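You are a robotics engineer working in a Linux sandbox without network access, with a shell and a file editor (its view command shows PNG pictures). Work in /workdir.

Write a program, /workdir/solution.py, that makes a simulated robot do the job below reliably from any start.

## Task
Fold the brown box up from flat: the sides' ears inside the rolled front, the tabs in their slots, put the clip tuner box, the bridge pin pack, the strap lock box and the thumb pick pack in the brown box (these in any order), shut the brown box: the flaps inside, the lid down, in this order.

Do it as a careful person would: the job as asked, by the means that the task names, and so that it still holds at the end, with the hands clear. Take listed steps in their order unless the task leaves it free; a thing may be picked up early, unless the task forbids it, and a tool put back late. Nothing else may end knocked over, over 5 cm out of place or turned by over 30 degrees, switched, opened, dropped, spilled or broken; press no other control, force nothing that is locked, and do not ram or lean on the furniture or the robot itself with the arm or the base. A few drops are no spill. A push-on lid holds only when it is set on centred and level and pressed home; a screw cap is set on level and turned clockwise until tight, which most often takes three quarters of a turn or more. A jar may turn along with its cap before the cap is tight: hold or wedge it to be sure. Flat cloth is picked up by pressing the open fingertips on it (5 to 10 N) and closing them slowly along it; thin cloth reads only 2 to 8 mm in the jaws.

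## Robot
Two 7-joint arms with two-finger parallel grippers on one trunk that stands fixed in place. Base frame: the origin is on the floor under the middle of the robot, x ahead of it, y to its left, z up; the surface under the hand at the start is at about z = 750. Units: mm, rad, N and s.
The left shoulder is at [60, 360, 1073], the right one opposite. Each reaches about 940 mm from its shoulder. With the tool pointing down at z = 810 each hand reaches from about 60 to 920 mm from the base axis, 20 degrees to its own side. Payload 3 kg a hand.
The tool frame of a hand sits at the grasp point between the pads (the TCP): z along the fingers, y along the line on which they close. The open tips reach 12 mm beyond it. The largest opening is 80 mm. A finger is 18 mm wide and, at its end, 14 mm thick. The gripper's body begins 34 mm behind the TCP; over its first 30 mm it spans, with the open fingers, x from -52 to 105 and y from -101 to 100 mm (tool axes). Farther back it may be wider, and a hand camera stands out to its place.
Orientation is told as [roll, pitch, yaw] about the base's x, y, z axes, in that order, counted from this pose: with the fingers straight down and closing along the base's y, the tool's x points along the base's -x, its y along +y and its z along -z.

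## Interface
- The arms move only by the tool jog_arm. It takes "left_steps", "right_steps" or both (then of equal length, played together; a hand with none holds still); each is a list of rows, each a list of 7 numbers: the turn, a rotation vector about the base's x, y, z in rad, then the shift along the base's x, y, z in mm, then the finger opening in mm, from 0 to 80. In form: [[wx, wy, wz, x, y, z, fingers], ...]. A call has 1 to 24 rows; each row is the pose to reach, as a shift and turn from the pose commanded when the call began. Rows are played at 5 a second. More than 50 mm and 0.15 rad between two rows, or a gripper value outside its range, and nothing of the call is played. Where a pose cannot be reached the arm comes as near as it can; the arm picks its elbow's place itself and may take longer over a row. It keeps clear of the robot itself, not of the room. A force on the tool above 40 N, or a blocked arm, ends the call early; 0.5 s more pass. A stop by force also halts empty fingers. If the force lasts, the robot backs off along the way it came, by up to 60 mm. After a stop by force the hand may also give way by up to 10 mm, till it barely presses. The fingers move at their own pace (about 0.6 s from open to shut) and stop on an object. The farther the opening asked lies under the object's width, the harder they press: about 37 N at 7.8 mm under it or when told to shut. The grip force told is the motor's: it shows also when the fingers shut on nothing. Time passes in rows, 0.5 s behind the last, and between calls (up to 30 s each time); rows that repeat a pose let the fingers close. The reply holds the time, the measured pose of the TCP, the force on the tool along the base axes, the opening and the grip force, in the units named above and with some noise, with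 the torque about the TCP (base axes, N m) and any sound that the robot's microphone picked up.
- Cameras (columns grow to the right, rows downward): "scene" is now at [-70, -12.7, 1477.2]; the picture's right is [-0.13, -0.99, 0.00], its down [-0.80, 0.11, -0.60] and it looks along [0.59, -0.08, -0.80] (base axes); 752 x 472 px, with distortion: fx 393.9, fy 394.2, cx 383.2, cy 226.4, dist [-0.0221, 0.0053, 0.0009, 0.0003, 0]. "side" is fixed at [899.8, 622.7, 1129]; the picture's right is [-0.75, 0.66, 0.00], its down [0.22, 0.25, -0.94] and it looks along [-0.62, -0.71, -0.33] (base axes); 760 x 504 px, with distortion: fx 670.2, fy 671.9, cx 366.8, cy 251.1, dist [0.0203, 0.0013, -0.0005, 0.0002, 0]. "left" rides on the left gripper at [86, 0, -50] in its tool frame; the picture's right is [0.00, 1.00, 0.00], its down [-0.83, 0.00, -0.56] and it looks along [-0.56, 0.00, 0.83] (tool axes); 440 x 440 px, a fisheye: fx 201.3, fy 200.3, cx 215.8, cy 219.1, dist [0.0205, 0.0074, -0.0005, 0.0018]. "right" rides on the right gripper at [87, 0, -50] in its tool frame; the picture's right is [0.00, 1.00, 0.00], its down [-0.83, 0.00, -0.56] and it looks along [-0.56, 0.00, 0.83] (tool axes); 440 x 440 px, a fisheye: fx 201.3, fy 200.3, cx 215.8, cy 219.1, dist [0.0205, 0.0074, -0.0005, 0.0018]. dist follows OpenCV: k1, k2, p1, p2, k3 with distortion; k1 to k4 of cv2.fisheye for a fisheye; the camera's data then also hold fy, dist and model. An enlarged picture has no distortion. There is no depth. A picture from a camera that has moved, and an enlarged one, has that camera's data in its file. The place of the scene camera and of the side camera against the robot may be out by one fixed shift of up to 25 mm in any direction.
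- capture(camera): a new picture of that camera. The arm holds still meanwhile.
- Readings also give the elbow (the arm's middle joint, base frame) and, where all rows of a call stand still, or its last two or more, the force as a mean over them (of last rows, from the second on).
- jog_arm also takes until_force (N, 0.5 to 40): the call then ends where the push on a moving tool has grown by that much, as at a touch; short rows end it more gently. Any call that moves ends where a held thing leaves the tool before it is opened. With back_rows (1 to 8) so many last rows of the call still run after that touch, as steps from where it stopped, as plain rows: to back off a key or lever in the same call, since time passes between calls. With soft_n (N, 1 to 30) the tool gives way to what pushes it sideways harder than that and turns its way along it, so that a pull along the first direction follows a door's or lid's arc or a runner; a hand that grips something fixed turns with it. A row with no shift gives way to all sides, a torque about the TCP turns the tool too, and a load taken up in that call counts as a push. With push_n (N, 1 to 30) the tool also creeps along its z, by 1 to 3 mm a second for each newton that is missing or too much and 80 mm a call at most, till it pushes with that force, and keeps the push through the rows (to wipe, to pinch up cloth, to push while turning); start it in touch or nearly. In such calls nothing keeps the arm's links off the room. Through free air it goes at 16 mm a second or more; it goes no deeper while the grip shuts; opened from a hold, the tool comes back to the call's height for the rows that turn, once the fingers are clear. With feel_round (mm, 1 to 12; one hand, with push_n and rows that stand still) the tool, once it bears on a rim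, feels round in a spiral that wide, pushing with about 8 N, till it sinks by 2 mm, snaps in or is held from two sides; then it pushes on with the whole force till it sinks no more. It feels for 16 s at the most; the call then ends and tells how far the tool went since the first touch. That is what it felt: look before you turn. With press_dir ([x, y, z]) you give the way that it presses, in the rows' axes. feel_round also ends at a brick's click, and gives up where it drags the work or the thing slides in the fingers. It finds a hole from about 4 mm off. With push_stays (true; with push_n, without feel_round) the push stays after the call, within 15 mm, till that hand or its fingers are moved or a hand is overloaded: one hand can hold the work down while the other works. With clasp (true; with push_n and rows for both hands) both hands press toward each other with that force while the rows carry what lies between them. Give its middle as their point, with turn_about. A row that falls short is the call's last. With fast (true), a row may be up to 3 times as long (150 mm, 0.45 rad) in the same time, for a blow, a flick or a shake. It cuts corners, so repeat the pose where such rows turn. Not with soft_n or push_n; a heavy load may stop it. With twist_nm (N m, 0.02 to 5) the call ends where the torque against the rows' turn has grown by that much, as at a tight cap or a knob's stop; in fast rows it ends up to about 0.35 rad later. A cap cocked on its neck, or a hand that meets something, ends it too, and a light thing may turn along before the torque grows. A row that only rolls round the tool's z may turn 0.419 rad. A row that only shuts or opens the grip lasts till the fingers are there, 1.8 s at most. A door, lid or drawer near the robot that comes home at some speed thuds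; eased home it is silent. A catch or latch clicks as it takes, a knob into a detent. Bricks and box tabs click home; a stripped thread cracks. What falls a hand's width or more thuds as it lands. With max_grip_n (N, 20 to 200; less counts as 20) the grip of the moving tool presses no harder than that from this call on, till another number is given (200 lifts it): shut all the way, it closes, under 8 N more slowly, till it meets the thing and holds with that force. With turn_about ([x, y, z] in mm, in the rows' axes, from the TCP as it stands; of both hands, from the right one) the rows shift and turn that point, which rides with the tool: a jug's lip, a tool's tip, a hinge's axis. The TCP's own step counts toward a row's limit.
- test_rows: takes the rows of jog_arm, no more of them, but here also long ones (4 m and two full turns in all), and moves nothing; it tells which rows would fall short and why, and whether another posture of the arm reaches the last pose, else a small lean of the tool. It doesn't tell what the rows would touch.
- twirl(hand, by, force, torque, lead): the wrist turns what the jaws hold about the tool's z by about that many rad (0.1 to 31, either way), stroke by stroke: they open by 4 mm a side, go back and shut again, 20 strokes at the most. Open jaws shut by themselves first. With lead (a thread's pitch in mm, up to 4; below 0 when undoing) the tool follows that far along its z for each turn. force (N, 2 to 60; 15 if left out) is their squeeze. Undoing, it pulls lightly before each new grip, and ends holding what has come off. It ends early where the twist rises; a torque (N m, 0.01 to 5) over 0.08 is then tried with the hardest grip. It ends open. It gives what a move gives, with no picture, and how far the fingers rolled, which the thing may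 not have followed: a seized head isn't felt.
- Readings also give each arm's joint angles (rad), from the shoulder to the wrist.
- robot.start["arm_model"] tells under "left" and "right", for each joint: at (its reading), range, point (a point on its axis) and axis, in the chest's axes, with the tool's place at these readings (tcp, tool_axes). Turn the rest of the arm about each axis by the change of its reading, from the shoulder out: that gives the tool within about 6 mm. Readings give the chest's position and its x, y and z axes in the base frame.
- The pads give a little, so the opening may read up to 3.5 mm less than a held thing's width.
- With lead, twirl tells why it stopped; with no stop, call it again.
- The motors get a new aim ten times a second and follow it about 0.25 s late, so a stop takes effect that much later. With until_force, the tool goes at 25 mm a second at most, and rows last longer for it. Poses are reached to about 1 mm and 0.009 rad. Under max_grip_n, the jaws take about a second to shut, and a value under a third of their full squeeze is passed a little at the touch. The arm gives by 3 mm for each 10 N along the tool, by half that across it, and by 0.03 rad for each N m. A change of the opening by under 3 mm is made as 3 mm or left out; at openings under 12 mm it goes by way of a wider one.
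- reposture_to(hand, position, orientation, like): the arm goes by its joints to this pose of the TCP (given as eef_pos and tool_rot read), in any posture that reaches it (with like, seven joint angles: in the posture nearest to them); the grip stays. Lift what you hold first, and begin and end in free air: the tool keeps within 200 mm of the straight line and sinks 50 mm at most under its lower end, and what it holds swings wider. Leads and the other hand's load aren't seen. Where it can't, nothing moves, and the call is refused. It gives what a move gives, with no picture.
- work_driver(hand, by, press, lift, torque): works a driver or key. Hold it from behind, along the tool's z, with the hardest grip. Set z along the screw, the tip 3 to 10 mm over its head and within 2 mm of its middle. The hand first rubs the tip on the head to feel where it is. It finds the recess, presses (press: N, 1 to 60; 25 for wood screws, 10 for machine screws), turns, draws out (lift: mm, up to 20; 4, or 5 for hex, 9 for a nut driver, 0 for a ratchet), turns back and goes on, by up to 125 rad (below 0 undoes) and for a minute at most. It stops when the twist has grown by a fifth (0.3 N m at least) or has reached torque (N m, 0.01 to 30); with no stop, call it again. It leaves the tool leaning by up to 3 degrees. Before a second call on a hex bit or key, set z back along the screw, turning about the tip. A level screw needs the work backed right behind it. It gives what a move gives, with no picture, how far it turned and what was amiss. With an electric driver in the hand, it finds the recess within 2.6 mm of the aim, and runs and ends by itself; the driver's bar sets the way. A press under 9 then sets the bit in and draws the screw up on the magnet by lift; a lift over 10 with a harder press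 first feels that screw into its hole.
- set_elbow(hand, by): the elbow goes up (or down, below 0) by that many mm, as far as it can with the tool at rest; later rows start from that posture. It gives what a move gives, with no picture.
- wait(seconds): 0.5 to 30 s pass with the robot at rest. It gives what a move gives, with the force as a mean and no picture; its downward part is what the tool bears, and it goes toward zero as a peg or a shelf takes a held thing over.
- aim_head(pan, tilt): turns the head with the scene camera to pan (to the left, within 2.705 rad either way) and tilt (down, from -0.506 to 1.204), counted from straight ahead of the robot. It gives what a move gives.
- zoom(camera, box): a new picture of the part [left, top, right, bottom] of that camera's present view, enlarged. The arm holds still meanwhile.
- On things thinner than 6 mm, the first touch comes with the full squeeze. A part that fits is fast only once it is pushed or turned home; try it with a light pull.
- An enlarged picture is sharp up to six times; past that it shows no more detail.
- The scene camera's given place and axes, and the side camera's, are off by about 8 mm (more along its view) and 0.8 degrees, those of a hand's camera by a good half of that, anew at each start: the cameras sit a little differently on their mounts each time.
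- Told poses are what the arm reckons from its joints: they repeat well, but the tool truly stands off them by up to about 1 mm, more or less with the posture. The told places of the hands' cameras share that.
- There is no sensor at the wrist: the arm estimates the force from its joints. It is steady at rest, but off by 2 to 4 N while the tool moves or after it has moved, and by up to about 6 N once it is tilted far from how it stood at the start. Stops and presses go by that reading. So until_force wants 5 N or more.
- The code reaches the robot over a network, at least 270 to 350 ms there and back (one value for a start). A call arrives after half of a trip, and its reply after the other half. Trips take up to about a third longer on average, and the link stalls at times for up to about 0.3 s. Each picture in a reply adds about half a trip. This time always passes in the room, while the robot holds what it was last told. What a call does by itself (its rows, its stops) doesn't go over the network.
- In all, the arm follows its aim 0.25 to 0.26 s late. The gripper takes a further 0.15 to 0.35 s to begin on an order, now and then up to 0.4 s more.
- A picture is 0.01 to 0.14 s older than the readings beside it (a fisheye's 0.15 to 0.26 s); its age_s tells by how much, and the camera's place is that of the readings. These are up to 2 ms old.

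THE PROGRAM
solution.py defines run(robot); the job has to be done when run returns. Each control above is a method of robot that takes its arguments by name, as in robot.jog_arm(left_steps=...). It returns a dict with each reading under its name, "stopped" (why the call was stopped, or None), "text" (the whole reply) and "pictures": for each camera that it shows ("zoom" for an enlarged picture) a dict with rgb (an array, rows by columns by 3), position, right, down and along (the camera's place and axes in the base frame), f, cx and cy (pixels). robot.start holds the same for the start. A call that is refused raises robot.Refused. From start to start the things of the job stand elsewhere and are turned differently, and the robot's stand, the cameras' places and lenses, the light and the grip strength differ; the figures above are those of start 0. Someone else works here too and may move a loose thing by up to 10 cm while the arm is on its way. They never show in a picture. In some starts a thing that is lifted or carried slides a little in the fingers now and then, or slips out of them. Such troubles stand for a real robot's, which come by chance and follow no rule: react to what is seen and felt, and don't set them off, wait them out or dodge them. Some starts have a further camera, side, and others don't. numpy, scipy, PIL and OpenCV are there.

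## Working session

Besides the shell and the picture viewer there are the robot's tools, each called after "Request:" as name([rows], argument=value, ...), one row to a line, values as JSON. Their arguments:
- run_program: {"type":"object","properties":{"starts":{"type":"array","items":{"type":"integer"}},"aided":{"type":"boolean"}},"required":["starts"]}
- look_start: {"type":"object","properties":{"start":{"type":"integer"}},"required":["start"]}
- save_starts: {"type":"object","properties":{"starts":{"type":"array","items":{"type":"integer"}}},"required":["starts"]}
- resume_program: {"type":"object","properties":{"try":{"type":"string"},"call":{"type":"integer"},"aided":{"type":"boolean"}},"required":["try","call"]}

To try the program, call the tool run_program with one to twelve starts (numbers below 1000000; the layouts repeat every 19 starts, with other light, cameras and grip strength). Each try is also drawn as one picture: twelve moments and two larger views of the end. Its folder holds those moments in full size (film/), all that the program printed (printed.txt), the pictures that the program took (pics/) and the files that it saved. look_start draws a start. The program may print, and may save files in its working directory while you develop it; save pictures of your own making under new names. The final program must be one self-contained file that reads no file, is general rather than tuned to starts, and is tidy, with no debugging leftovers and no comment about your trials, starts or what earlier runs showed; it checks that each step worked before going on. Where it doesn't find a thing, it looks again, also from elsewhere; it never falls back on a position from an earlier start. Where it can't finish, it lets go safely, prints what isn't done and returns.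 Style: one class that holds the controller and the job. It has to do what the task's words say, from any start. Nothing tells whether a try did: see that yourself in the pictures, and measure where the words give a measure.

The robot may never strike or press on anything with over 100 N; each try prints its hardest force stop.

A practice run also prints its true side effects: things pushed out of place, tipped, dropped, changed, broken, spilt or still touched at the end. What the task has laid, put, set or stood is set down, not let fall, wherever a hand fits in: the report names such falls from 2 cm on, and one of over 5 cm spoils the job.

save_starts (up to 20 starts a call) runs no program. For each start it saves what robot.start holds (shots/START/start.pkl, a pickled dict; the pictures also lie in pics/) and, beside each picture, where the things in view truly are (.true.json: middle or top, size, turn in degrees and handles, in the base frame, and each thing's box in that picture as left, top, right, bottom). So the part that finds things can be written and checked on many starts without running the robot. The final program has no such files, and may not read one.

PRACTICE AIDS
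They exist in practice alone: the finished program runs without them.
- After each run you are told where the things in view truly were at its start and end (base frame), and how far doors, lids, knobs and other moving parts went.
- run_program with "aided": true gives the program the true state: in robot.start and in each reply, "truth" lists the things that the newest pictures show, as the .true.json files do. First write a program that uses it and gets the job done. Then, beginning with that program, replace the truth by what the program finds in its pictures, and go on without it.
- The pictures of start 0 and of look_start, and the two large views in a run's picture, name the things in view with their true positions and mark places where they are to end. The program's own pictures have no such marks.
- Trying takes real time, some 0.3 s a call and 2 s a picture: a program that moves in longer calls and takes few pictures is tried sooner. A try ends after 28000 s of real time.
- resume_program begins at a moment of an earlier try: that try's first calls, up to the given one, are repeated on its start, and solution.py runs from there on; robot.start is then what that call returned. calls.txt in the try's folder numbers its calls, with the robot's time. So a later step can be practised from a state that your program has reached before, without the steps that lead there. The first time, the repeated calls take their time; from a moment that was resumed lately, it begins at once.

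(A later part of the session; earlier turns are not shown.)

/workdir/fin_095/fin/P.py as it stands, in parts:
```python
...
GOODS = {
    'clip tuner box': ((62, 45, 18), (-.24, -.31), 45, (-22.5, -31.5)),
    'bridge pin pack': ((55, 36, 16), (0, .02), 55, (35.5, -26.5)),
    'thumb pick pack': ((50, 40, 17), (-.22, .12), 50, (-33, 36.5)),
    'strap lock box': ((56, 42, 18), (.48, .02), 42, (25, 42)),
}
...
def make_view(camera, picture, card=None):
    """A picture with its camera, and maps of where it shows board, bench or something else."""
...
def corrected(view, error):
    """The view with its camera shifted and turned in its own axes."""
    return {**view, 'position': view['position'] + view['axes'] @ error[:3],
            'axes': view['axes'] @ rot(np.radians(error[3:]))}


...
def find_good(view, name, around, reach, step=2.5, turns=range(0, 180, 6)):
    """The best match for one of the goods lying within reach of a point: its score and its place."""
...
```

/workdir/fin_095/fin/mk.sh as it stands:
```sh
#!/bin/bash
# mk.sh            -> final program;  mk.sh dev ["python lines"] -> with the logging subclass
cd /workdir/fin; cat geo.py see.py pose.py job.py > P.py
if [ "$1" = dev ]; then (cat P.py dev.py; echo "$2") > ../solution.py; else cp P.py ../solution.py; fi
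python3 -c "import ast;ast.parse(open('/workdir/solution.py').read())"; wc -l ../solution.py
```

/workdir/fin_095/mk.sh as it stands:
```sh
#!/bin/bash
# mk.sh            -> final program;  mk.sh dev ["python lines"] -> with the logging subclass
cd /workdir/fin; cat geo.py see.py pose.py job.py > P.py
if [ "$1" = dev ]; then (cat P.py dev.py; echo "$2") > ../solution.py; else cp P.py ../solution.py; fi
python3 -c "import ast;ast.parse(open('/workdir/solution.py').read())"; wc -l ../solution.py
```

View /tmp/v.png

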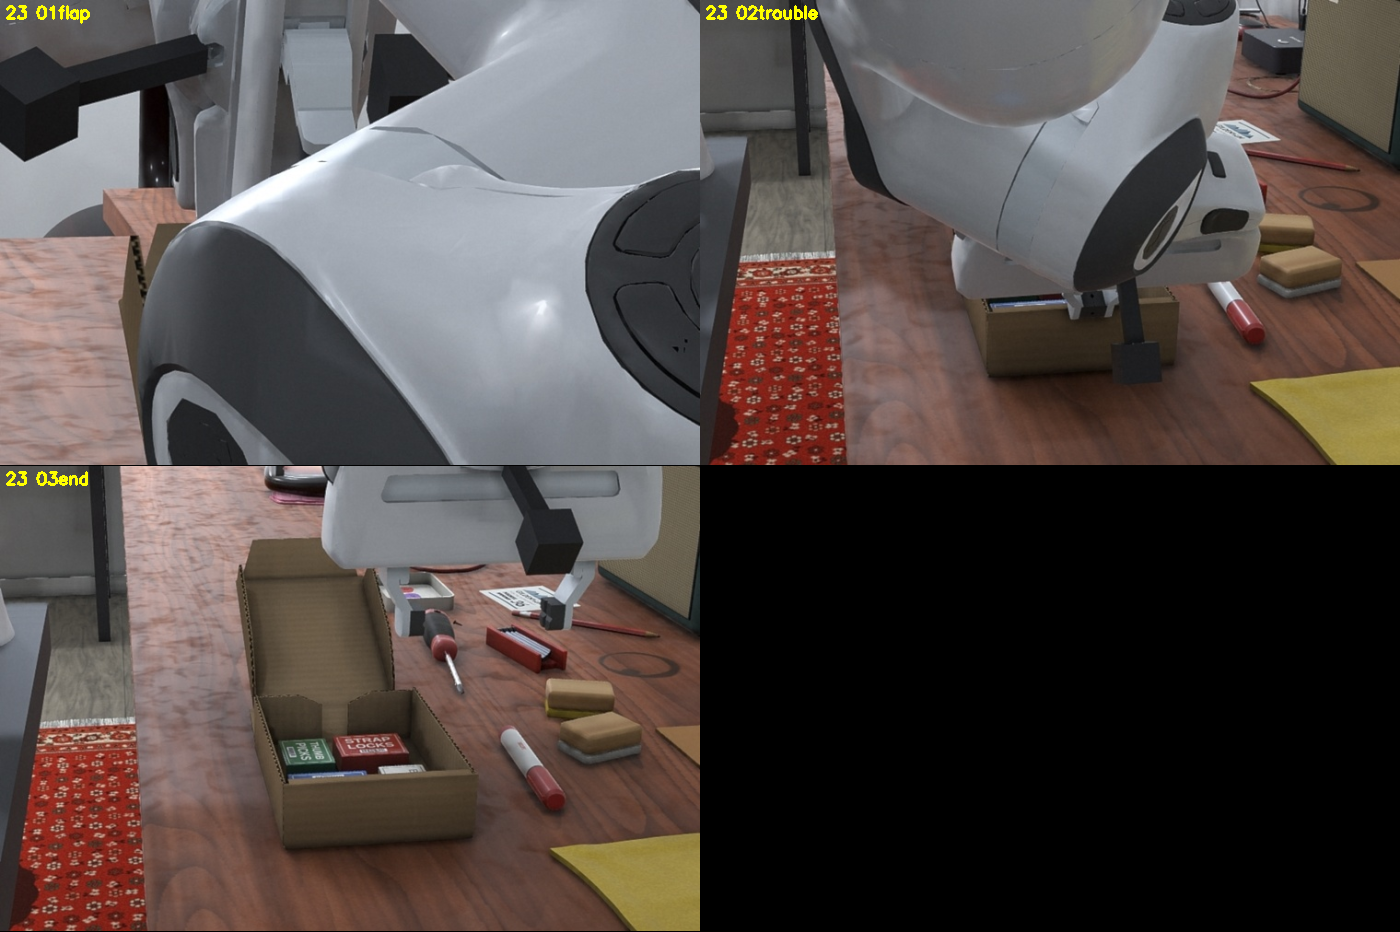

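```bash
cd /workdir/fin; python3 show.py 095 28; cp /tmp/v.png /tmp/v28.png; python3 show.py 095 30 -t 42
```

```text
== 095_start28
 21.3 at(136,-51,-10.5) err(0.5,2.1,0.2) q0.93 F3,3 
  edge 467.1 -0.3 work(567,-47) 4
MARK #11 survey
  contacts (71.3, 336) (80.8, -162)
  skim 0.8 0.5
 64.0 at(112,-64,2.5) moved(22,-18,2.5) err(-1.1,-2.4,-0.8) q0.85 F3,3 
  contacts (71.3, 336) (80.8, -162)
  skim 0.3 1.0
 88.4 at(109,-62,3.0) moved(19,3,3.0) err(-0.9,2.5,-0.2) q0.86 F3,3 
  contacts (71.3, 336) (80.8, -162)
  skim 0.4 0.0
 113.1 at(98,-62,0.9) moved(8,0,0.9) err(0.1,2.4,-0.4) q0.87 F3,3  #48 bring the blank to the
 136.2 at(101,-63,1.0) moved(3,-1,0.1) err(-0.2,2.4,-0.3) ns=32 q0.86 F19,6 q2=-1.45 #58 near side 44 #59 push the blank back
 162.0 at(102,-63,0.9) moved(1,-0,-0.1) err(-0.5,2.0,-0.4) fs=11/15 q0.86 F19,6 q2=-1.47 #70 far side 16
 186.3 at(101,-62,1.0) moved(-1,1,0.1) err(-0.0,1.9,-0.3) fs=48/48 q0.85 F7,17  #81 far side 50
 212.7 at(105,-67,1.8) moved(4,-5,0.8) err(-0.2,-1.1,-0.4) fw=11/17 q0.87 F21,7 q2=-1.42 #92 far wing 18
 238.3 at(102,-69,1.3) moved(-3,-1,-0.6) err(-0.3,-1.6,-1.0) nw=13 q0.85 F29,4 q2=-1.45 #103 near wing 18
 281.1 at(113,-67,3.2) moved(11,1,2.0) err(-0.2,-1.0,-1.0) fw=92/89 nw=12 q0.87 F23,17 q2=-1.40
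 308.9 at(128,-67,5.8) moved(15,-1,2.5) err(-1.0,-2.1,-0.5) fw=92/89 nw=9 q0.85 F20,2 q2=-1.41
 339.4 at(150,-65,9.2) moved(21,-0,3.5) err(-0.9,-2.3,-0.0) fw=93/89 ns=32/42 nw=9 q0.78 F19,3 q2=-1.48
  shot 1 end fr=0 to=-0 in=0 li=-0 fl=0 fs=48 fw=89 ffe=0 nfe=0 [1. 2. 1.] 0.0
END 349.1 77
== 095_start30
 332.8 at(144,-113,0.8) moved(-0,1,0.2) err(1.0,2.0,-0.4) fs=49/49 q1.00 F5,22  #149 far side 50
 362.4 at(147,-114,1.5) moved(3,-1,0.7) err(0.7,2.2,-0.7) fw=17/18 q0.97 F19,5  #162 far wing 18
 393.7 at(147,-115,1.7) moved(0,-1,0.2) err(1.1,1.4,-0.5) nw=18 q0.97 F30,4  #175 near wing 18
 435.6 at(151,-114,2.3) moved(4,1,0.7) err(1.0,2.2,0.2) fw=93/93 nw=91/91 q0.93 F25,19  #193 near wing and
 477.2 at(154,-116,3.3) moved(3,-2,1.0) err(0.7,1.4,0.2) fs=80/81 ns=81 q0.87 F20,24  #212 near side and
 507.0 at(154,-115,3.3) moved(0,0,-0.0) err(1.2,1.8,0.1) ffe=83/79 nfe=84/84 q0.86 F21,2  #224 near front ea
 537.2 at(157,-116,3.5) moved(2,-1,0.2) err(1.3,1.1,0.3) fr=17/17 q0.79 F4,30  #239 front 18
  ! 570.5 press:1253 stopped in row 6 (right hand): the held thing left the tool; the commanded pose is now the
     l[ 70 135 117] w29.7 F[0 0 0] q[-0.7  1.   1.2  2.2 -1.1  0.6 -0.3] r[  0 -72  24] w9.3 F[0 0 1] q[-1.5 -0.9  2.1  2.4  1.4  0.8 -0.6]
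  ! 576.5 press:1253 heard: click, click
 589.4 at(157,-99,3.6) moved(1,0,0.1) err(1.8,1.1,0.4) fr=90/90 to=90/82 in=90/97 q0.83 F2,6  #262 roll the front in 52,5
 625.4 at(146,-112,0.2) moved(-1,1,0.2) err(2.3,0.8,0.0) to=90/80 fbe=84 nbe=85 q0.79 F5,3  #279 near back ear
  shot 1 flap fr=90 to=81 in=100 li=-2 fl=0 fs=89 fw=90 ffe=90 ns=89 nfe=90 [ -2. -13.  66.] 0.0
  flap True [ 5.5 -0.8  6.3]
 666.0 at(143,-117,-0.5) moved(-4,-4,-0.5) err(2.4,-2.8,-0.7) to=90/79 in=90/100 fl=61/63 q0.67 F3,2  #299 flap 62
  spot ctb False 130 0.56 None None 
  TROUBLE the clip tuner box does not lie where it was seen
     l[ 41 395 192] w80.1 F[ 0  1 -1] q[-1.4  0.9  1.7  2.4 -1.1  1.1 -0.7] r[ -56 -303   80] w79.8 F[-1  1  0] q[-1.6 -0.8  1.7  2.8  1.3  0.8 -1.1]
  shot 2 trouble fr=90 to=79 in=100 li=-1 fl=63 fw=90 ffe=90 nw=91 nfe=90 [-2.  3.  1.] 1.0
 681.5 at(142,-117,-0.4) moved(-0,0,0.1) err(2.0,-2.6,-0.6) to=90/79 in=90/100 q0.76 F3,2 
  spot ctb False 130 0.56 None None 
  TROUBLE the clip tuner box does not lie where it was seen
     l[ 37 390 192] w80.1 F[ 1  0 -1] q[-1.4  0.9  1.7  2.5 -1.   1.1 -0.7] r[ -56 -303   80] w79.8 F[-1  0  0] q[-1.6 -0.8  1.7  2.8  1.3  0.8 -1.1]
  shot 3 trouble fr=90 to=79 in=100 li=-1 fl=63 fw=90 ffe=90 nw=91 nfe=90 [-2.  3.  1.] 1.0
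 698.2 at(142,-117,-0.5) moved(-0,0,-0.1) err(2.0,-2.6,-0.7) to=90/79 in=90/100 q0.75 F2,2 
  spot ctb False 130 0.55 None None 
  TROUBLE the clip tuner box does not lie where it was seen
     l[ 37 390 192] w80.1 F[ 0  1 -2] q[-1.5  0.9  1.7  2.5 -1.   1.1 -0.6] r[ -55 -301   80] w79.8 F[0 1 0] q[-1.6 -0.8  1.7  2.8  1.3  0.8 -1.1]
  shot 4 trouble fr=90 to=79 in=100 li=-1 fl=63 fw=90 ffe=90 nw=91 nfe=90 [-2.  3.  1.] 1.0
 714.7 at(143,-117,-0.5) moved(0,-0,0.1) err(2.3,-2.6,-0.6) to=90/79 in=90/100 q0.72 F2,1 
  spot ctb False 130 0.55 None None 
  TROUBLE the clip tuner box does not lie where it was seen
     l[ 37 391 192] w80.1 F[0 0 0] q[-1.5  0.9  1.7  2.5 -1.   1.1 -0.6] r[ -56 -300   80] w79.8 F[0 0 0] q[-1.6 -0.8  1.7  2.8  1.3  0.8 -1.1]
  shot 5 trouble fr=90 to=79 in=100 li=-1 fl=63 fw=90 ffe=90 nw=91 nfe=90 [-2.  3.  1.] 1.0
 731.2 at(143,-117,-0.4) moved(-0,0,0.1) err(2.3,-2.6,-0.5) to=90/79 in=90/100 q0.75 F2,1 
  spot ctb False 130 0.56 None None 
  TROUBLE the clip tuner box does not lie where it was seen
     l[ 38 390 192] w80.1 F[-1  0 -1] q[-1.4  0.9  1.7  2.5 -1.1  1.1 -0.6] r[ -55 -301   80] w79.8 F[0 1 0] q[-1.6 -0.8  1.7  2.8  1.3  0.8 -1.1]
  shot 6 trouble fr=90 to=79 in=100 li=-1 fl=63 fw=90 ffe=90 nw=91 nfe=90 [-2.  3.  1.] 1.0
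 748.1 at(142,-117,-0.5) moved(-0,0,-0.1) err(2.1,-2.5,-0.7) to=90/79 in=90/100 q0.74 F2,2 
  shot 7 end fr=90 to=79 in=100 li=-1 fl=63 fw=90 ffe=90 nw=91 nfe=90 [-2.  3.  1.] 1.0
END 757.8 130
```

View /tmp/v.png

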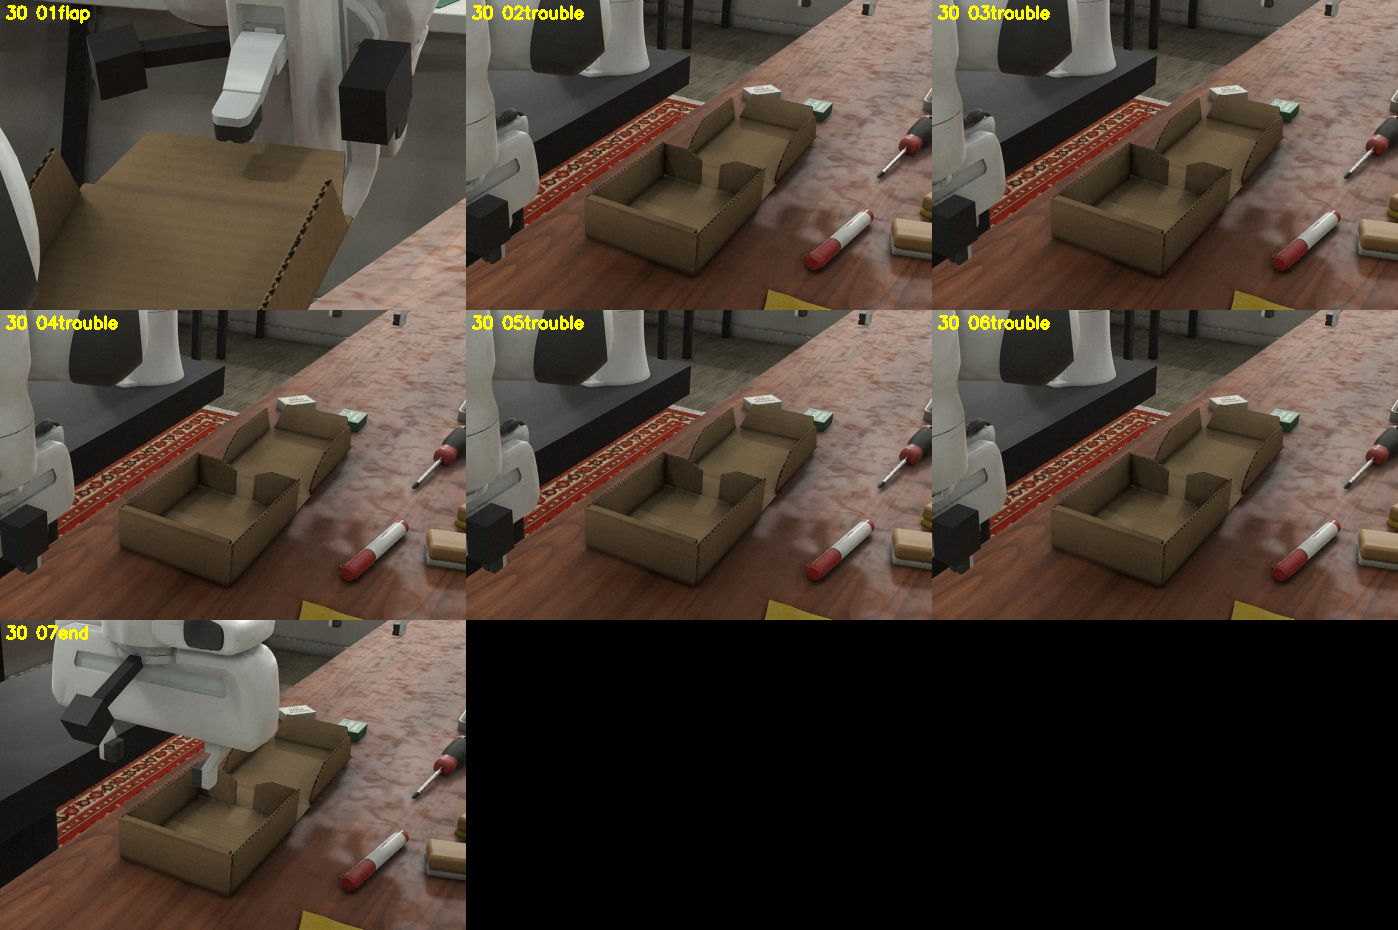

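```bash
cd /workdir/runs/095_start30; ls; ls pics | tail -20; grep -n "capture" calls.txt | tail -22 | head -12
```

```text
calls.txt
film
film.png
log.txt
looks.pkl
pics
printed.txt
solution.py
state.pkl
v_01flap.jpg
v_02trouble.jpg
v_03trouble.jpg
v_04trouble.jpg
v_05trouble.jpg
v_06trouble.jpg
v_07end.jpg
389_zoom.json
389_zoom.png
395_left.json
395_left.png
396_right.json
396_right.png
398_left.json
398_left.png
399_right.json
399_right.png
401_right.json
401_right.png
402_zoom.json
402_zoom.png
408_left.json
408_left.png
409_right.json
409_right.png
415_zoom.json
415_zoom.png
308:308 681.8 s capture
309:309 682.6 s capture
311:311 684.8 s capture
312:312 685.4 s capture
314:314 688.4 s capture
321:321 698.6 s capture
322:322 699.2 s capture
324:324 701.4 s capture
325:325 702.0 s capture
327:327 705.1 s capture
334:334 715.1 s capture
335:335 715.7 s capture
```

```bash
cd /workdir/fin; cat > y1.py <<'E'
from P import *
import json,pickle
d='/workdir/runs/095_start30/'
L=pickle.load(open(d+'looks.pkl','rb'))[-1]
def load(n):
    j=json.load(open(d+'pics/'+n+'.json')); j['rgb']=cv2.imread(d+'pics/'+n+'.png')[:,:,::-1].copy(); return j
p=load('401_right'); print({k:v for k,v in p.items() if k!='rgb'})
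v=corrected(make_view('right',p,L['card']['right']),L['errors']['right'])
t=L['T'].get('clip tuner box');print(t)
for n in GOODS: print(n,find_good(v,n,(402,-421),130))
im=np.hstack([p['rgb'][:,:,::-1],cv2.cvtColor((v['other']*255).astype(np.uint8),8),cv2.cvtColor((v['wood']*255).astype(np.uint8),8)])
cv2.imwrite('/tmp/v.png',im)
E
python3 y1.py
```

```text
{'position': [315.2, -419.6, 880.4], 'right': [-0.0289, 0.9996, 0.0055], 'down': [0.8248, 0.0209, 0.565], 'along': [0.5647, 0.0208, -0.8251], 'f': 201.3, 'cx': 215.8, 'cy': 219.1, 'fy': 200.3, 'dist': [0.0205, 0.0074, -0.0005, 0.0018], 'model': 'fisheye', 'age_s': 0.19}
{'name': 'clip tuner box', 'centre': [402.0, -421.0, 759.0], 'size': [62.0, 45.0, 18.0], 'yaw': 179.0, 'tilt': 0, 'foot_top_z': [750.0, 768.0]}
clip tuner box (0.5619463324546814, {'x': np.float64(402.0), 'y': np.float64(-421.0), 'yaw': np.float64(0.0)})
bridge pin pack (0.3130391538143158, {'x': np.float64(504.0), 'y': np.float64(-468.5), 'yaw': np.float64(0.0)})
thumb pick pack (-0.204320794870608, {'x': np.float64(407.5), 'y': np.float64(-451.0), 'yaw': np.float64(39.0)})
strap lock box (0.030313640832901, {'x': np.float64(306.0), 'y': np.float64(-346.5), 'yaw': np.float64(64.5)})
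```

View /tmp/v.png

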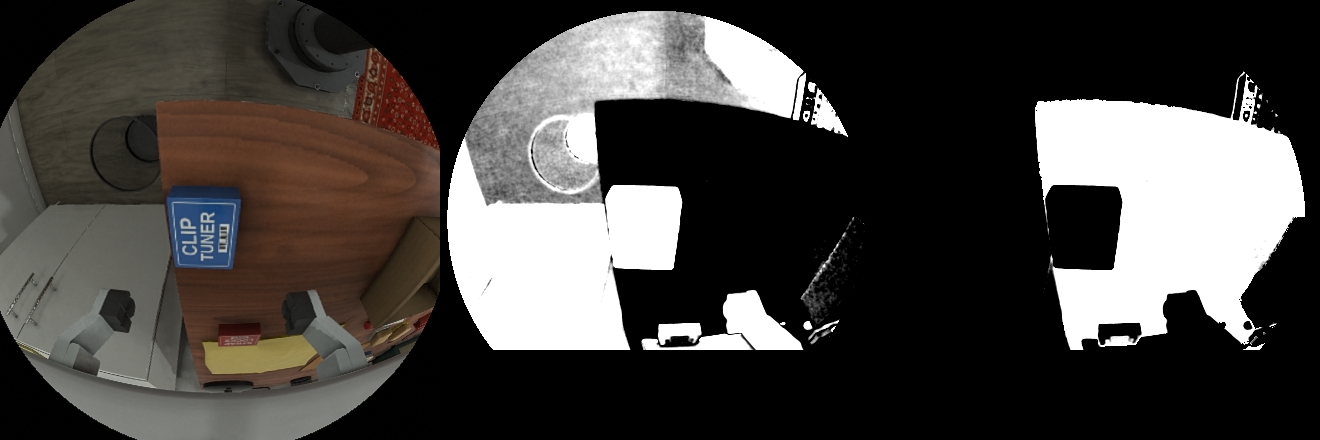

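```bash
cd /workdir/fin; python3 show.py 095 30 | head -32; python3 show.py 095 -g 'flap (True|False)|TROUBLE|stopped|out of reach' | cut -c1-170
```

```text
== 095_start30
 20.8 at(167,-130,-10.8) err(0.3,1.8,0.1) q0.97 F1,2 
  edge 317.0 -0.2 work(464,-112) 4
MARK #11 survey
  park ctb from(-19,-271,111) to(-13,-288,11) lean0
  spot ctb True 130 0.83 at(-20,-270,111) err(-1.2,3.6,-0.5) 
 70.3 at(167,-130,-10.7) moved(-0,-0,0.0) err(-0.1,1.7,0.1) q0.97 F2,2 
  park slb from(103,-202,93) to(147,-217,101) lean0
  spot slb True 130 0.78 at(103,-200,92) err(0.7,5.2,-2.0) 
 102.2 at(167,-130,-10.7) moved(0,0,-0.0) err(-0.0,1.8,0.1) q0.97 F2,2 
  skim 1.2
 120.5 at(161,-161,-10.5) moved(0,2,0.3) err(0.0,1.8,0.4) q0.95 F2,2 
  contacts (120.7, 280) (80.8, -162)
  skim 1.0 0.8
 147.1 at(92,-156,-0.1) moved(2,-2,-0.1) err(0.6,1.9,-0.2) q0.95 F1,2 
  park tpp from(80,438,-42) to(77,455,0) lean0
  spot tpp True 130 0.84 at(79,440,48) err(0.9,1.7,0.0) 
 181.2 at(92,-156,-0.1) moved(-0,-0,-0.0) err(0.4,1.9,-0.2) q0.95 F2,2 
  park ctb from(3,-253,0) to(-1,-265,0) lean0
  spot ctb True 130 0.83 at(9,-255,0) err(4.6,-0.2,1.0) 
 214.0 at(92,-156,-0.1) moved(0,-0,-0.0) err(0.5,1.8,-0.3) q0.95 F2,2 
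  skim 0.8
 233.6 at(93,-112,-0.4) moved(1,-1,-0.3) err(0.4,1.8,-0.6) q0.96 F2,2  #103 bring the blank to the
 258.6 at(95,-113,-0.6) moved(3,-1,-0.2) err(0.9,2.1,0.2) ns=35 q0.97 F21,6 q2=-1.54 #114 near side 44
 277.7 at(143,-113,0.2) moved(-4,1,0.9) err(1.0,2.3,0.1) q0.98 F2,2  #123 push the blank back
 306.4 at(144,-114,0.6) moved(1,-1,0.3) err(1.2,1.4,-0.6) fs=15 q0.79 F17,4  #136 far side 16
 332.8 at(144,-113,0.8) moved(-0,1,0.2) err(1.0,2.0,-0.4) fs=49/49 q1.00 F5,22  #149 far side 50
 362.4 at(147,-114,1.5) moved(3,-1,0.7) err(0.7,2.2,-0.7) fw=17/18 q0.97 F19,5  #162 far wing 18
 393.7 at(147,-115,1.7) moved(0,-1,0.2) err(1.1,1.4,-0.5) nw=18 q0.97 F30,4  #175 near wing 18
 435.6 at(151,-114,2.3) moved(4,1,0.7) err(1.0,2.2,0.2) fw=93/93 nw=91/91 q0.93 F25,19  #193 near wing and
 477.2 at(154,-116,3.3) moved(3,-2,1.0) err(0.7,1.4,0.2) fs=80/81 ns=81 q0.87 F20,24  #212 near side and
 507.0 at(154,-115,3.3) moved(0,0,-0.0) err(1.2,1.8,0.1) ffe=83/79 nfe=84/84 q0.86 F21,2  #224 near front ea
== 095_start15
  ! 403.7 press:1253 heard: click, click stopped in row 8 (right hand): the held thing left the tool; the commanded pose is now the
  flap True [7.1 0.2 6.5]
== 095_start23
  ! 210.5 tilt:1126 right hand out of reach, approached as far as the arm can: row 10 (row 10: the arm would meet the robot's body; short by 12.0 mm and 0.035 rad)
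  ! 479.5 press:1253 stopped in row 4 (right hand): the held thing left the tool; the commanded pose is now the
  flap True [ 4.9 14.1  6.5]
  ! 771.6 swing_creased_lid:1469 stopped in row 4 (right hand): the force on the tool passed its limit at 63 N (the reading
  TROUBLE stopped in row 4 (right hand): the force on the tool passed its limit at 63 N (t
== 095_start27
  ! 428.9 press:1253 stopped in row 6 (right hand): the held thing left the tool; the commanded pose is now the
  ! 433.4 press:1253 stopped in row 7 (right hand): the held thing left the tool; the commanded pose is now the
  ! 447.2 press:1253 heard: click, click stopped in row 12 (right hand): the held thing left the tool; the commanded pose is now th
  flap True [4.6 3.  5.7]
== 095_start28

== 095_start30
  ! 570.5 press:1253 stopped in row 6 (right hand): the held thing left the tool; the commanded pose is now the
  flap True [ 5.5 -0.8  6.3]
  TROUBLE the clip tuner box does not lie where it was seen
  TROUBLE the clip tuner box does not lie where it was seen
  TROUBLE the clip tuner box does not lie where it was seen
  TROUBLE the clip tuner box does not lie where it was seen
  TROUBLE the clip tuner box does not lie where it was seen
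== 095_start35
  ! 111.0 go_home:793 left hand out of reach, approached as far as the arm can: row 3 (row 3: the arm is stretched; short by 20.0 mm and 0.07 rad)
  ! 517.6 latch:1255 stopped in row 3 (right hand): the held thing left the tool; the commanded pose is now the
  flap True [ 4.2 -0.7  6.2]
  ! 729.8 go_home:793 left hand out of reach, approached as far as the arm can: row 5 (row 5: the arm is stretched; short by 35.0 mm and 0.035 rad)
== 095_start36
  ! 306.3 enter:781 left hand out of reach, approached as far as the arm can: row 1 elbow left -55 -> [127.0, 371.0, 1392.0]
  flap True [6.2 0.9 7.3]
  ! 639.0 carry:1349 left hand out of reach, approached as far as the arm can: row 1 (row 1: the arm would meet the robot's body; short by 55.0 mm and 0.087 rad)
  TROUBLE out of reach
  ! 832.0 swing_creased_lid:1469 stopped in row 3 (right hand): the force on the tool passed its limit at 40 N (the reading
  TROUBLE stopped in row 3 (right hand): the force on the tool passed its limit at 40 N (t
== 095_start40
  ! 502.9 latch:1255 stopped in row 6 (right hand): the held thing left the tool; the commanded pose is now the
  flap True [3.6 1.7 6. ]
  TROUBLE the bridge pin pack is not between the fingers
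== 095_start43
  ! 292.8 enter:781 left hand out of reach, approached as far as the arm can: row 1 elbow left -55 -> [133.0, 372.9, 1391.0]
  flap True [5.9 0.3 4.4]
== 095_start51
  TROUBLE the clip tuner box is not between the fingers
  TROUBLE the thumb pick pack has moved
  TROUBLE the thumb pick pack has moved
  TROUBLE a finger came down on something
  ! 665.1 latch:1255 stopped in row 6 (right hand): the held thing left the tool; the commanded pose is now the
  flap True [2.7 0.8 7.5]
  ! 797.0 pick:1320 left hand out of reach, approached as far as the arm can: row 1 elbow left -55 -> [108.0, 463.0, 1378.9]
```

View /workdir/runs/095_start28/film.png

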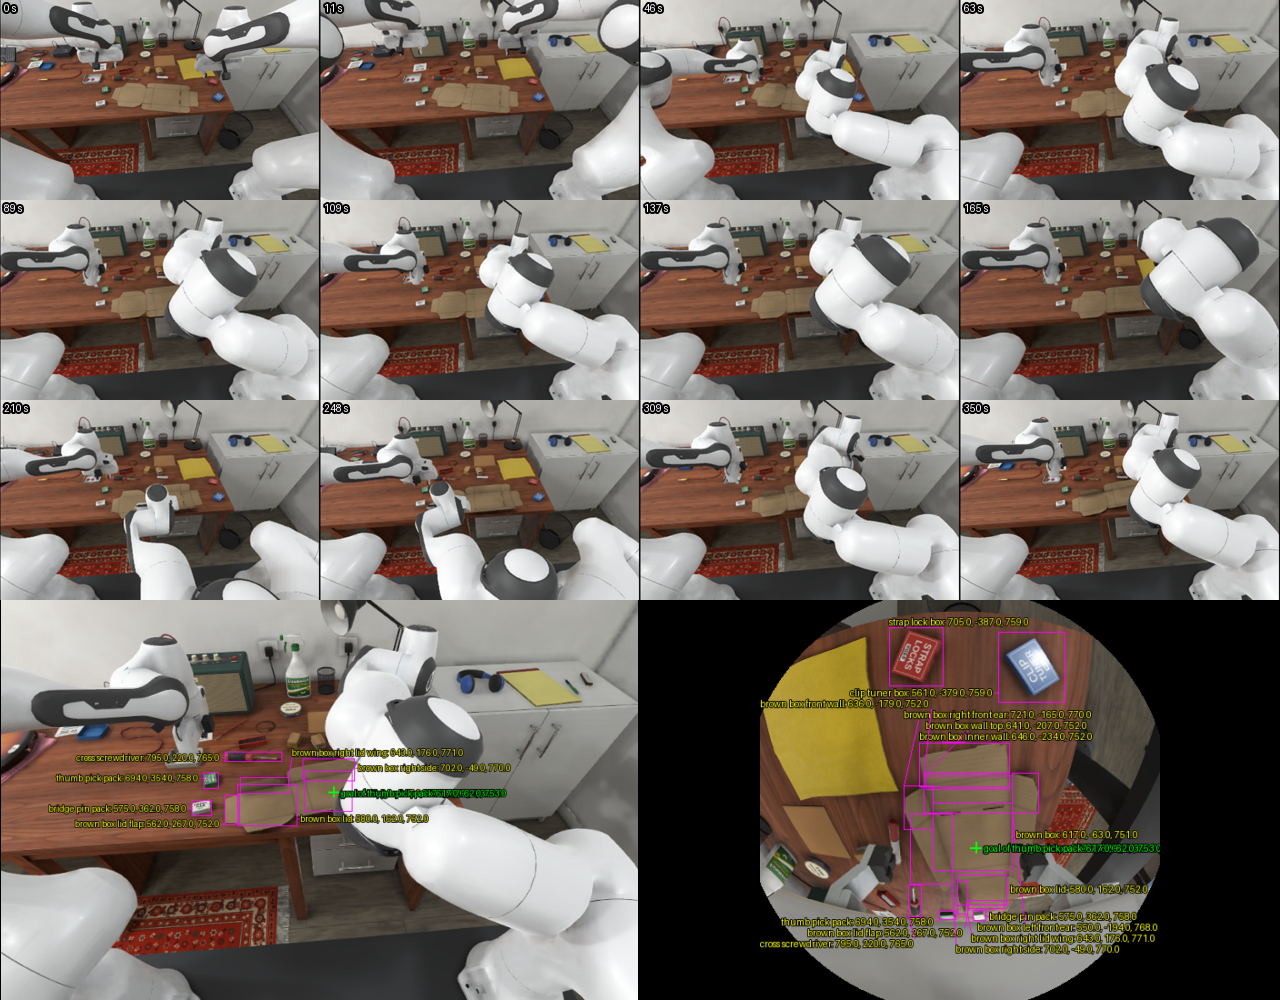

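```bash
cd /workdir/fin; cat t8.py t3.py t6.py; ./mk.sh dev "Dev.STOP='near wing and'; Dev.SHOTS=('fold',); Dev.achieve.__defaults__=(None,1)"
```

```text
import pickle,sys,numpy as np,cv2
from P import *
import P
class R:
    start=None
def views_of(L): return [corrected(make_view(c,{**p,'rgb':cv2.imdecode(p['rgb'],1)},L['card'][c]),L['errors'][c]) for c,p in L['pics']]
for L in pickle.load(open('/workdir/runs/081_start8/looks.pkl','rb'))[-4:]:
    s=BoxPacker.__new__(BoxPacker);vs=dict(zip(HANDS,views_of(L)));s.view=lambda h:vs[h];s.clicks=0;s.box=dict(L['before'])
    s.box.update({'near side':80,'far side':81,'near front ear':82,'far front ear':82})
    s.look(SPRUNG);t=L['truth']
    print(np.round(place_in(t,s.box),1),{k:(round(s.box[k]),t.get(k)) for k in SPRUNG},fit_box(s.views,s.box,['x'],reaches=(3,))[2])
    ims=[]
    for v in s.views:
        im=cv2.resize(v['rgb'].astype(np.uint8)[:,:,::-1],None,fx=1.6,fy=1.6)
        for p in box_polygons(s.box): cv2.polylines(im,[(project(v,p)*1.6).astype(np.int32)],True,(0,255,0),1)
        ims.append(im)
    cv2.imwrite('/tmp/v.png',np.hstack(ims))
import pickle,sys,time,json,glob
from P import *
def tyaw(T):
    if 'lid flap' in T and 'inner wall' in T: d=np.subtract(T['lid flap']['pivot'],T['inner wall']['pivot']);return np.degrees(np.arctan2(-d[0],d[1]))
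    return T['brown box']['yaw']
if __name__=='__main__':
  for s in range(19):
    S=pickle.load(open(f'/workdir/shots/{s}/start.pkl','rb'));T={t['name'].replace('brown box ',''):t for f in glob.glob(f'/workdir/shots/{s}/pics/*.true.json') for t in json.load(open(f))['things']}
    t=time.time();v=make_view('scene',S['pictures']['scene']);box=search_box([v],dict(x=500,y=-50,yaw=0),350,66);box,_,q=fit_box([v],box,['x','y','yaw']);b=T['brown box']
    print(s,np.round(v['colour'],2),np.round([box['x']-b['centre'][0],box['y']-b['centre'][1],box['yaw']-tyaw(T)]),round(q,2),round(time.time()-t,1),end=' ; ')
  print()
  for s in (1,5,6,16):
    D,T0,T=pickle.load(open(f'/workdir/runs/060_start{s}/data.pkl','rb'));b=T0['brown box']
    box=dict(x=b['centre'][0]+13,y=b['centre'][1]-24,yaw=b['yaw']+2);V=[make_view(c,p) for c,bx,p,m in D[:-1] if not bx and c!='scene']
    t=time.time();box=search_box(V[:2],box,120,30)
    f,E,q=fit_box(V,box,['x','y','yaw'],HANDS,(20,12,8,5,3,3));V=[corrected(v,E[v['camera']]) for v in V]
    print(s,np.round([f['x']-b['centre'][0],f['y']-b['centre'][1],f['yaw']-tyaw(T)],2),round(q,2),round(time.time()-t,1),*[np.round(E[c],1) for c in E],[np.round(v['colour'],2).tolist() for v in V])
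    g,e=find_edge(V[:2],f);print('  edge',round(g),{k:round(float(v),1) for k,v in e.items()},round(time.time()-t,1))
    for n in GOODS:
        o=[]
        for v in V:
            c=to_base(e,(170,-270 if v['camera']==RIGHT else 400,0));sc,p=find_good(v,n,c,230);o.append(f"{sc:.2f} ({p['x']-T[n]['centre'][0]:.0f},{p['y']-T[n]['centre'][1]:.0f},{(p['yaw']-T[n]['yaw']+90)%180-90:.0f})")
        print('  ',n,*o,round(time.time()-t,1))
"""replay the looks of runs: goods and box"""
import sys,glob,pickle,time
from P import *
import multiprocessing as mp
def views(l): return [corrected(make_view(c,{**p,'rgb':cv2.imdecode(p['rgb'],1)},l['card'][c]),l['errors'][c]) for c,p in l['pics']]
class B(BoxPacker):
    def __init__(s,l): s.V=dict(zip(HANDS,views(l)));s.box=dict(l['before'])
    def view(s,h): return s.V[h]
def goods(d):
    L=pickle.load(open(d+'/looks.pkl','rb'));o=[]
    for l in L[::4]:
        V=views(l);r=[]
        for n in GOODS:
            f=[find_good(v,n,v['position'],300) for v in V];i=int(f[1][0]>f[0][0]);sc,p=f[i];t=l['T'].get(n)
            r.append(f"{sc:.2f}/{f[1-i][0]:.2f}"+(f"({p['x']-t['centre'][0]:.0f},{p['y']-t['centre'][1]:.0f},{(p['yaw']-t['yaw']+90)%180-90:.0f})" if t else ''))
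        o.append(' '.join(r))
    return d[-11:]+'\n'+'\n'.join(o)
def boxes(d):
    o=[]
    for i,l in enumerate(pickle.load(open(d+'/looks.pkl','rb'))):
        b=B(l);t=l['truth']
        try: b.look(l['expected'])
        except RuntimeError: o.append(f'{i} lost');continue
        if t:
            e=place_in(t,b.box);w=[f'{n}={b.box[n]:.0f}/{t[n]:.0f}' for n in l['expected'] if n in t and abs(b.box[n]-t[n])>6]
            if w or np.hypot(*e[:2])>2.5 or abs(e[2])>1.5: o.append(f'{i} err(%.1f,%.1f,%.1f) '%e+' '.join(w))
    return d[-11:]+' '+'; '.join(o)
if __name__=='__main__':
    cv2.setNumThreads(1)
    with mp.Pool(2) as p:
        for r in p.imap(globals()[sys.argv[1]],[d for a in sys.argv[2:] for d in sorted(glob.glob(f'/workdir/runs/{a}'))]): print(r)
1665 ../solution.py
```

Request:
resume_program(try="095_start28", call=92, aided=true)

```text
start 28: the program ran to its end; ended at 291 s after 43 calls; force stops 0; side effects: none; picture: runs/096_start28/film.png
truly, at the start (base frame, mm): brown box middle [602.0, -53.0, 751.0], turned -11.0 degrees; clip tuner box middle [561.0, -379.0, 759.0], turned -51.0 degrees; brown box inside top [602.0, -51.0, 753.0], turned -11.0 degrees; bridge pin pack middle [575.0, 362.0, 758.0], turned -77.0 degrees; strap lock box middle [705.0, -387.0, 759.0], turned 65.0 degrees; thumb pick pack middle [694.0, 354.0, 758.0], turned -164.0 degrees; brown box left lid wing middle [562.0, 190.0, 751.0], turned to 0.0 degrees (shut 90.0, open 0.0); brown box lid flap middle [664.0, 276.0, 751.0], turned to 0.0 degrees (shut 90.0, open 0.0); brown box inner wall middle [570.0, -223.0, 751.0], turned to 0.0 degrees (shut 90.0, open 0.0); brown box lid middle [644.0, 171.0, 751.0], turned to 0.0 degrees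 (shut 90.0, open 0.0); brown box left front ear middle [488.0, -151.0, 751.0], turned to -0.0 degrees (shut 90.0, open 0.0); brown box wall top middle [575.0, -196.0, 751.0], turned to -0.0 degrees (shut 90.0, open 0.0); brown box front wall middle [580.0, -168.0, 751.0], turned to -0.0 degrees (shut 90.0, open 0.0); brown box right lid wing middle [728.0, 159.0, 751.0], turned to 0.0 degrees (shut 90.0, open 0.0); brown box left back ear middle [531.0, 79.0, 751.0], turned to 0.0 degrees (shut 90.0, open 0.0); cross screwdriver middle [795.0, 220.0, 765.0], turned -97.0 degrees
truly, at the end (base frame, mm): brown box middle [584.0, -68.0, 751.0], turned 5.0 degrees; clip tuner box middle [561.0, -379.0, 759.0], turned -51.0 degrees; brown box inside top [584.0, -66.0, 753.0], turned 5.0 degrees; bridge pin pack middle [575.0, 362.0, 758.0], turned -77.0 degrees; strap lock box middle [705.0, -387.0, 759.0], turned 65.0 degrees; thumb pick pack middle [694.0, 354.0, 758.0], turned -164.0 degrees; brown box inner wall middle [598.0, -240.0, 752.0], turned to 0.1 degrees (shut 90.0, open 0.0); brown box right front ear middle [679.0, -178.0, 770.0], turned to 0.1 degrees (shut 90.0, open 0.0); brown box wall top middle [596.0, -212.0, 752.0], turned to -0.0 degrees (shut 90.0, open 0.0); brown box front wall middle [593.0, -184.0, 752.0], turned to 0.4 degrees (shut 90.0, open 0.0); brown box lid flap middle [557.0, 266.0, 752.0], turned to 0.2 degrees (shut 90.0, open 0.0); brown box left front ear middle [506.0, -192.0, 768.0], turned to 0.0 degrees (shut 90.0, open 0.0); brown box right lid wing middle [630.0, 168.0, 771.0], turned to 90.9 degrees (shut 90.0, open 0.0); brown box lid middle [566.0, 160.0, 752.0], turned to -0.1 degrees (shut 90.0, open 0.0); cross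 screwdriver middle [795.0, 220.0, 765.0], turned -97.0 degrees; brown box right side middle [670.0, -61.0, 770.0], turned to 48.0 degrees (shut 90.0, open 0.0)
truly, parts that move: brown box left lid wing turns from 90 (shut) to 0 (open) degrees: 0 at the start, -0.1 to 40.6 on the way, 13.2 at the end; brown box lid flap turns from 90 (shut) to 0 (open) degrees: 0 at the start, 0 to 0.2 on the way, 0.2 at the end; brown box inner wall turns from 90 (shut) to 0 (open) degrees: 0 at the start, 0 to 0.1 on the way, 0.1 at the end; brown box lid turns from 90 (shut) to 0 (open) degrees: 0 at the start, -1.4 to 8.5 on the way, -0.1 at the end; brown box left front ear turns from 90 (shut) to 0 (open) degrees: -0 at the start, -0 to -0 on the way, 0 at the end; brown box wall top turns from 90 (shut) to 0 (open) degrees: -0 at the start, -0.1 to -0 on the way, -0 at the end; brown box front wall turns from 90 (shut) to 0 (open) degrees: -0 at the start, -0 to 1.4 on the way, 0.4 at the end; brown box right lid wing turns from 90 (shut) to 0 (open) degrees: 0 at the start, -0.1 to 165.4 on the way, 90.9 at the end
Not done: folding the box up, packing the goods, shutting the box (could not fold the near wing and far wing).
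```

```bash
cd /workdir/fin; python3 show.py 096 | cut -c1-200
```

```text
== 096_start28
resumed r/runs/095_start28/state.pkl ['fold the far wing 18']
 238.9 at(102,-69,1.1) moved(-3,-2,-0.7) err(-0.5,-1.1,-0.1) nw=12 q0.84 F27,4 q2=-1.44 #106 near wing 18
  shot 1 fold ba=0 li=0 fl=0 fs=48 fw=17 fbe=1 ns=43 nw=13 nbe=1 [1. 1. 2.] 0.0
     l[ 30 263  17] w59.8 F[-6  4 21] q[-0.8  1.3  1.2  1.8 -1.2  1.3 -2.2] r[-127  217   16] w20.2 F[0 1 2] q[-1.1 -1.3  2.   1.9  1.3  0.8  0.3]
  shot 2 fold ba=0 li=-0 fl=0 fs=48 fw=17 fbe=1 ns=42 nw=13 nbe=1 [15. -0.  2.] 2.0
     l[ 34 263  17] w59.7 F[ 6  1 16] q[-0.8  1.3  1.2  1.8 -1.2  1.3 -2.2] r[-44 217  16] w20.2 F[0 0 2] q[-1.3 -1.4  2.   1.7  1.3  0.7  0.3]
  shot 3 fold ba=0 li=-0 fl=0 fs=48 fw=17 fbe=1 ns=42 nw=13 nbe=1 [15. -0.  2.] 2.0
     l[ 34 263  17] w59.7 F[ 5  1 16] q[-0.8  1.3  1.2  1.8 -1.2  1.3 -2.2] r[-96 217  35] w20.2 F[0 1 1] q[-1.2 -1.3  2.   1.8  1.3  0.8  0.3]
  shot 4 fold ba=0 li=-0 fl=0 fs=48 fw=17 fbe=1 ns=42 nw=13 nbe=1 [14. -0.  1.] 2.0
     l[ 30 263  76] w59.7 F[ 2  0 -1] q[-0.8  1.2  1.3  1.9 -1.1  1.4 -2.2] r[-98 217  75] w20.2 F[ 0 -1  0] q[-1.1 -1.3  1.9  1.9  1.3  0.8  0.3]
  shot 5 fold ba=-0 li=0 fl=0 fw=17 fbe=1 nw=13 nbe=1 [14. -0.  2.] 2.0
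     l[120 263  16] w19.7 F[1 2 0] q[-0.6  1.3  1.2  1.6 -1.2  1.2 -2.3] r[-16 218  14] w60.4 F[-3 -2 12] q[-1.4 -1.4  2.   1.6  1.3  0.8  0.3]
  shot 6 fold ba=0 li=0 fl=0 fs=48 fw=165 fbe=1 ns=42 nw=13 nbe=1 [15.  1.  2.] 4.0
     l[ 46 262  21] w19.7 F[5 1 9] q[-0.7  1.3  1.2  1.7 -1.1  1.4 -2.3] r[-18 219  15] w60.5 F[-6 -2 12] q[-1.4 -1.4  2.   1.6  1.3  0.8  0.3]
  shot 7 fold ba=0 li=0 fl=0 fw=91 fbe=1 nw=13 nbe=1 [16.  1.  2.] 4.0
     l[ 94 263  36] w19.7 F[ 0 -1  0] q[-0.6  1.3  1.2  1.6 -1.1  1.4 -2.3] r[-17 219  14] w60.5 F[-4 -1 12] q[-1.4 -1.4  2.   1.6  1.3  0.8  0.3]
  shot 8 fold ba=0 li=-0 fl=0 fw=91 fbe=1 nw=13 nbe=1 [16.  1.  1.] 4.0
     l[ 96 263  77] w19.7 F[ 2  0 -1] q[-0.7  1.3  1.3  1.6 -1.1  1.4 -2.3] r[-16 217  76] w60.4 F[0 0 1] q[-1.4 -1.3  2.   1.7  1.2  0.9  0.3]
 282.1 at(117,-69,4.2) moved(15,-0,3.1) err(-0.3,-1.0,-1.0) fw=92/91 nw=10 q0.86 F22,13 q2=-1.40
  shot 9 end fr=0 to=-0 in=0 li=-0 fl=0 fs=48 fw=91 ffe=0 nfe=0 [0. 1. 1.] 1.0
END 290.8 7
```

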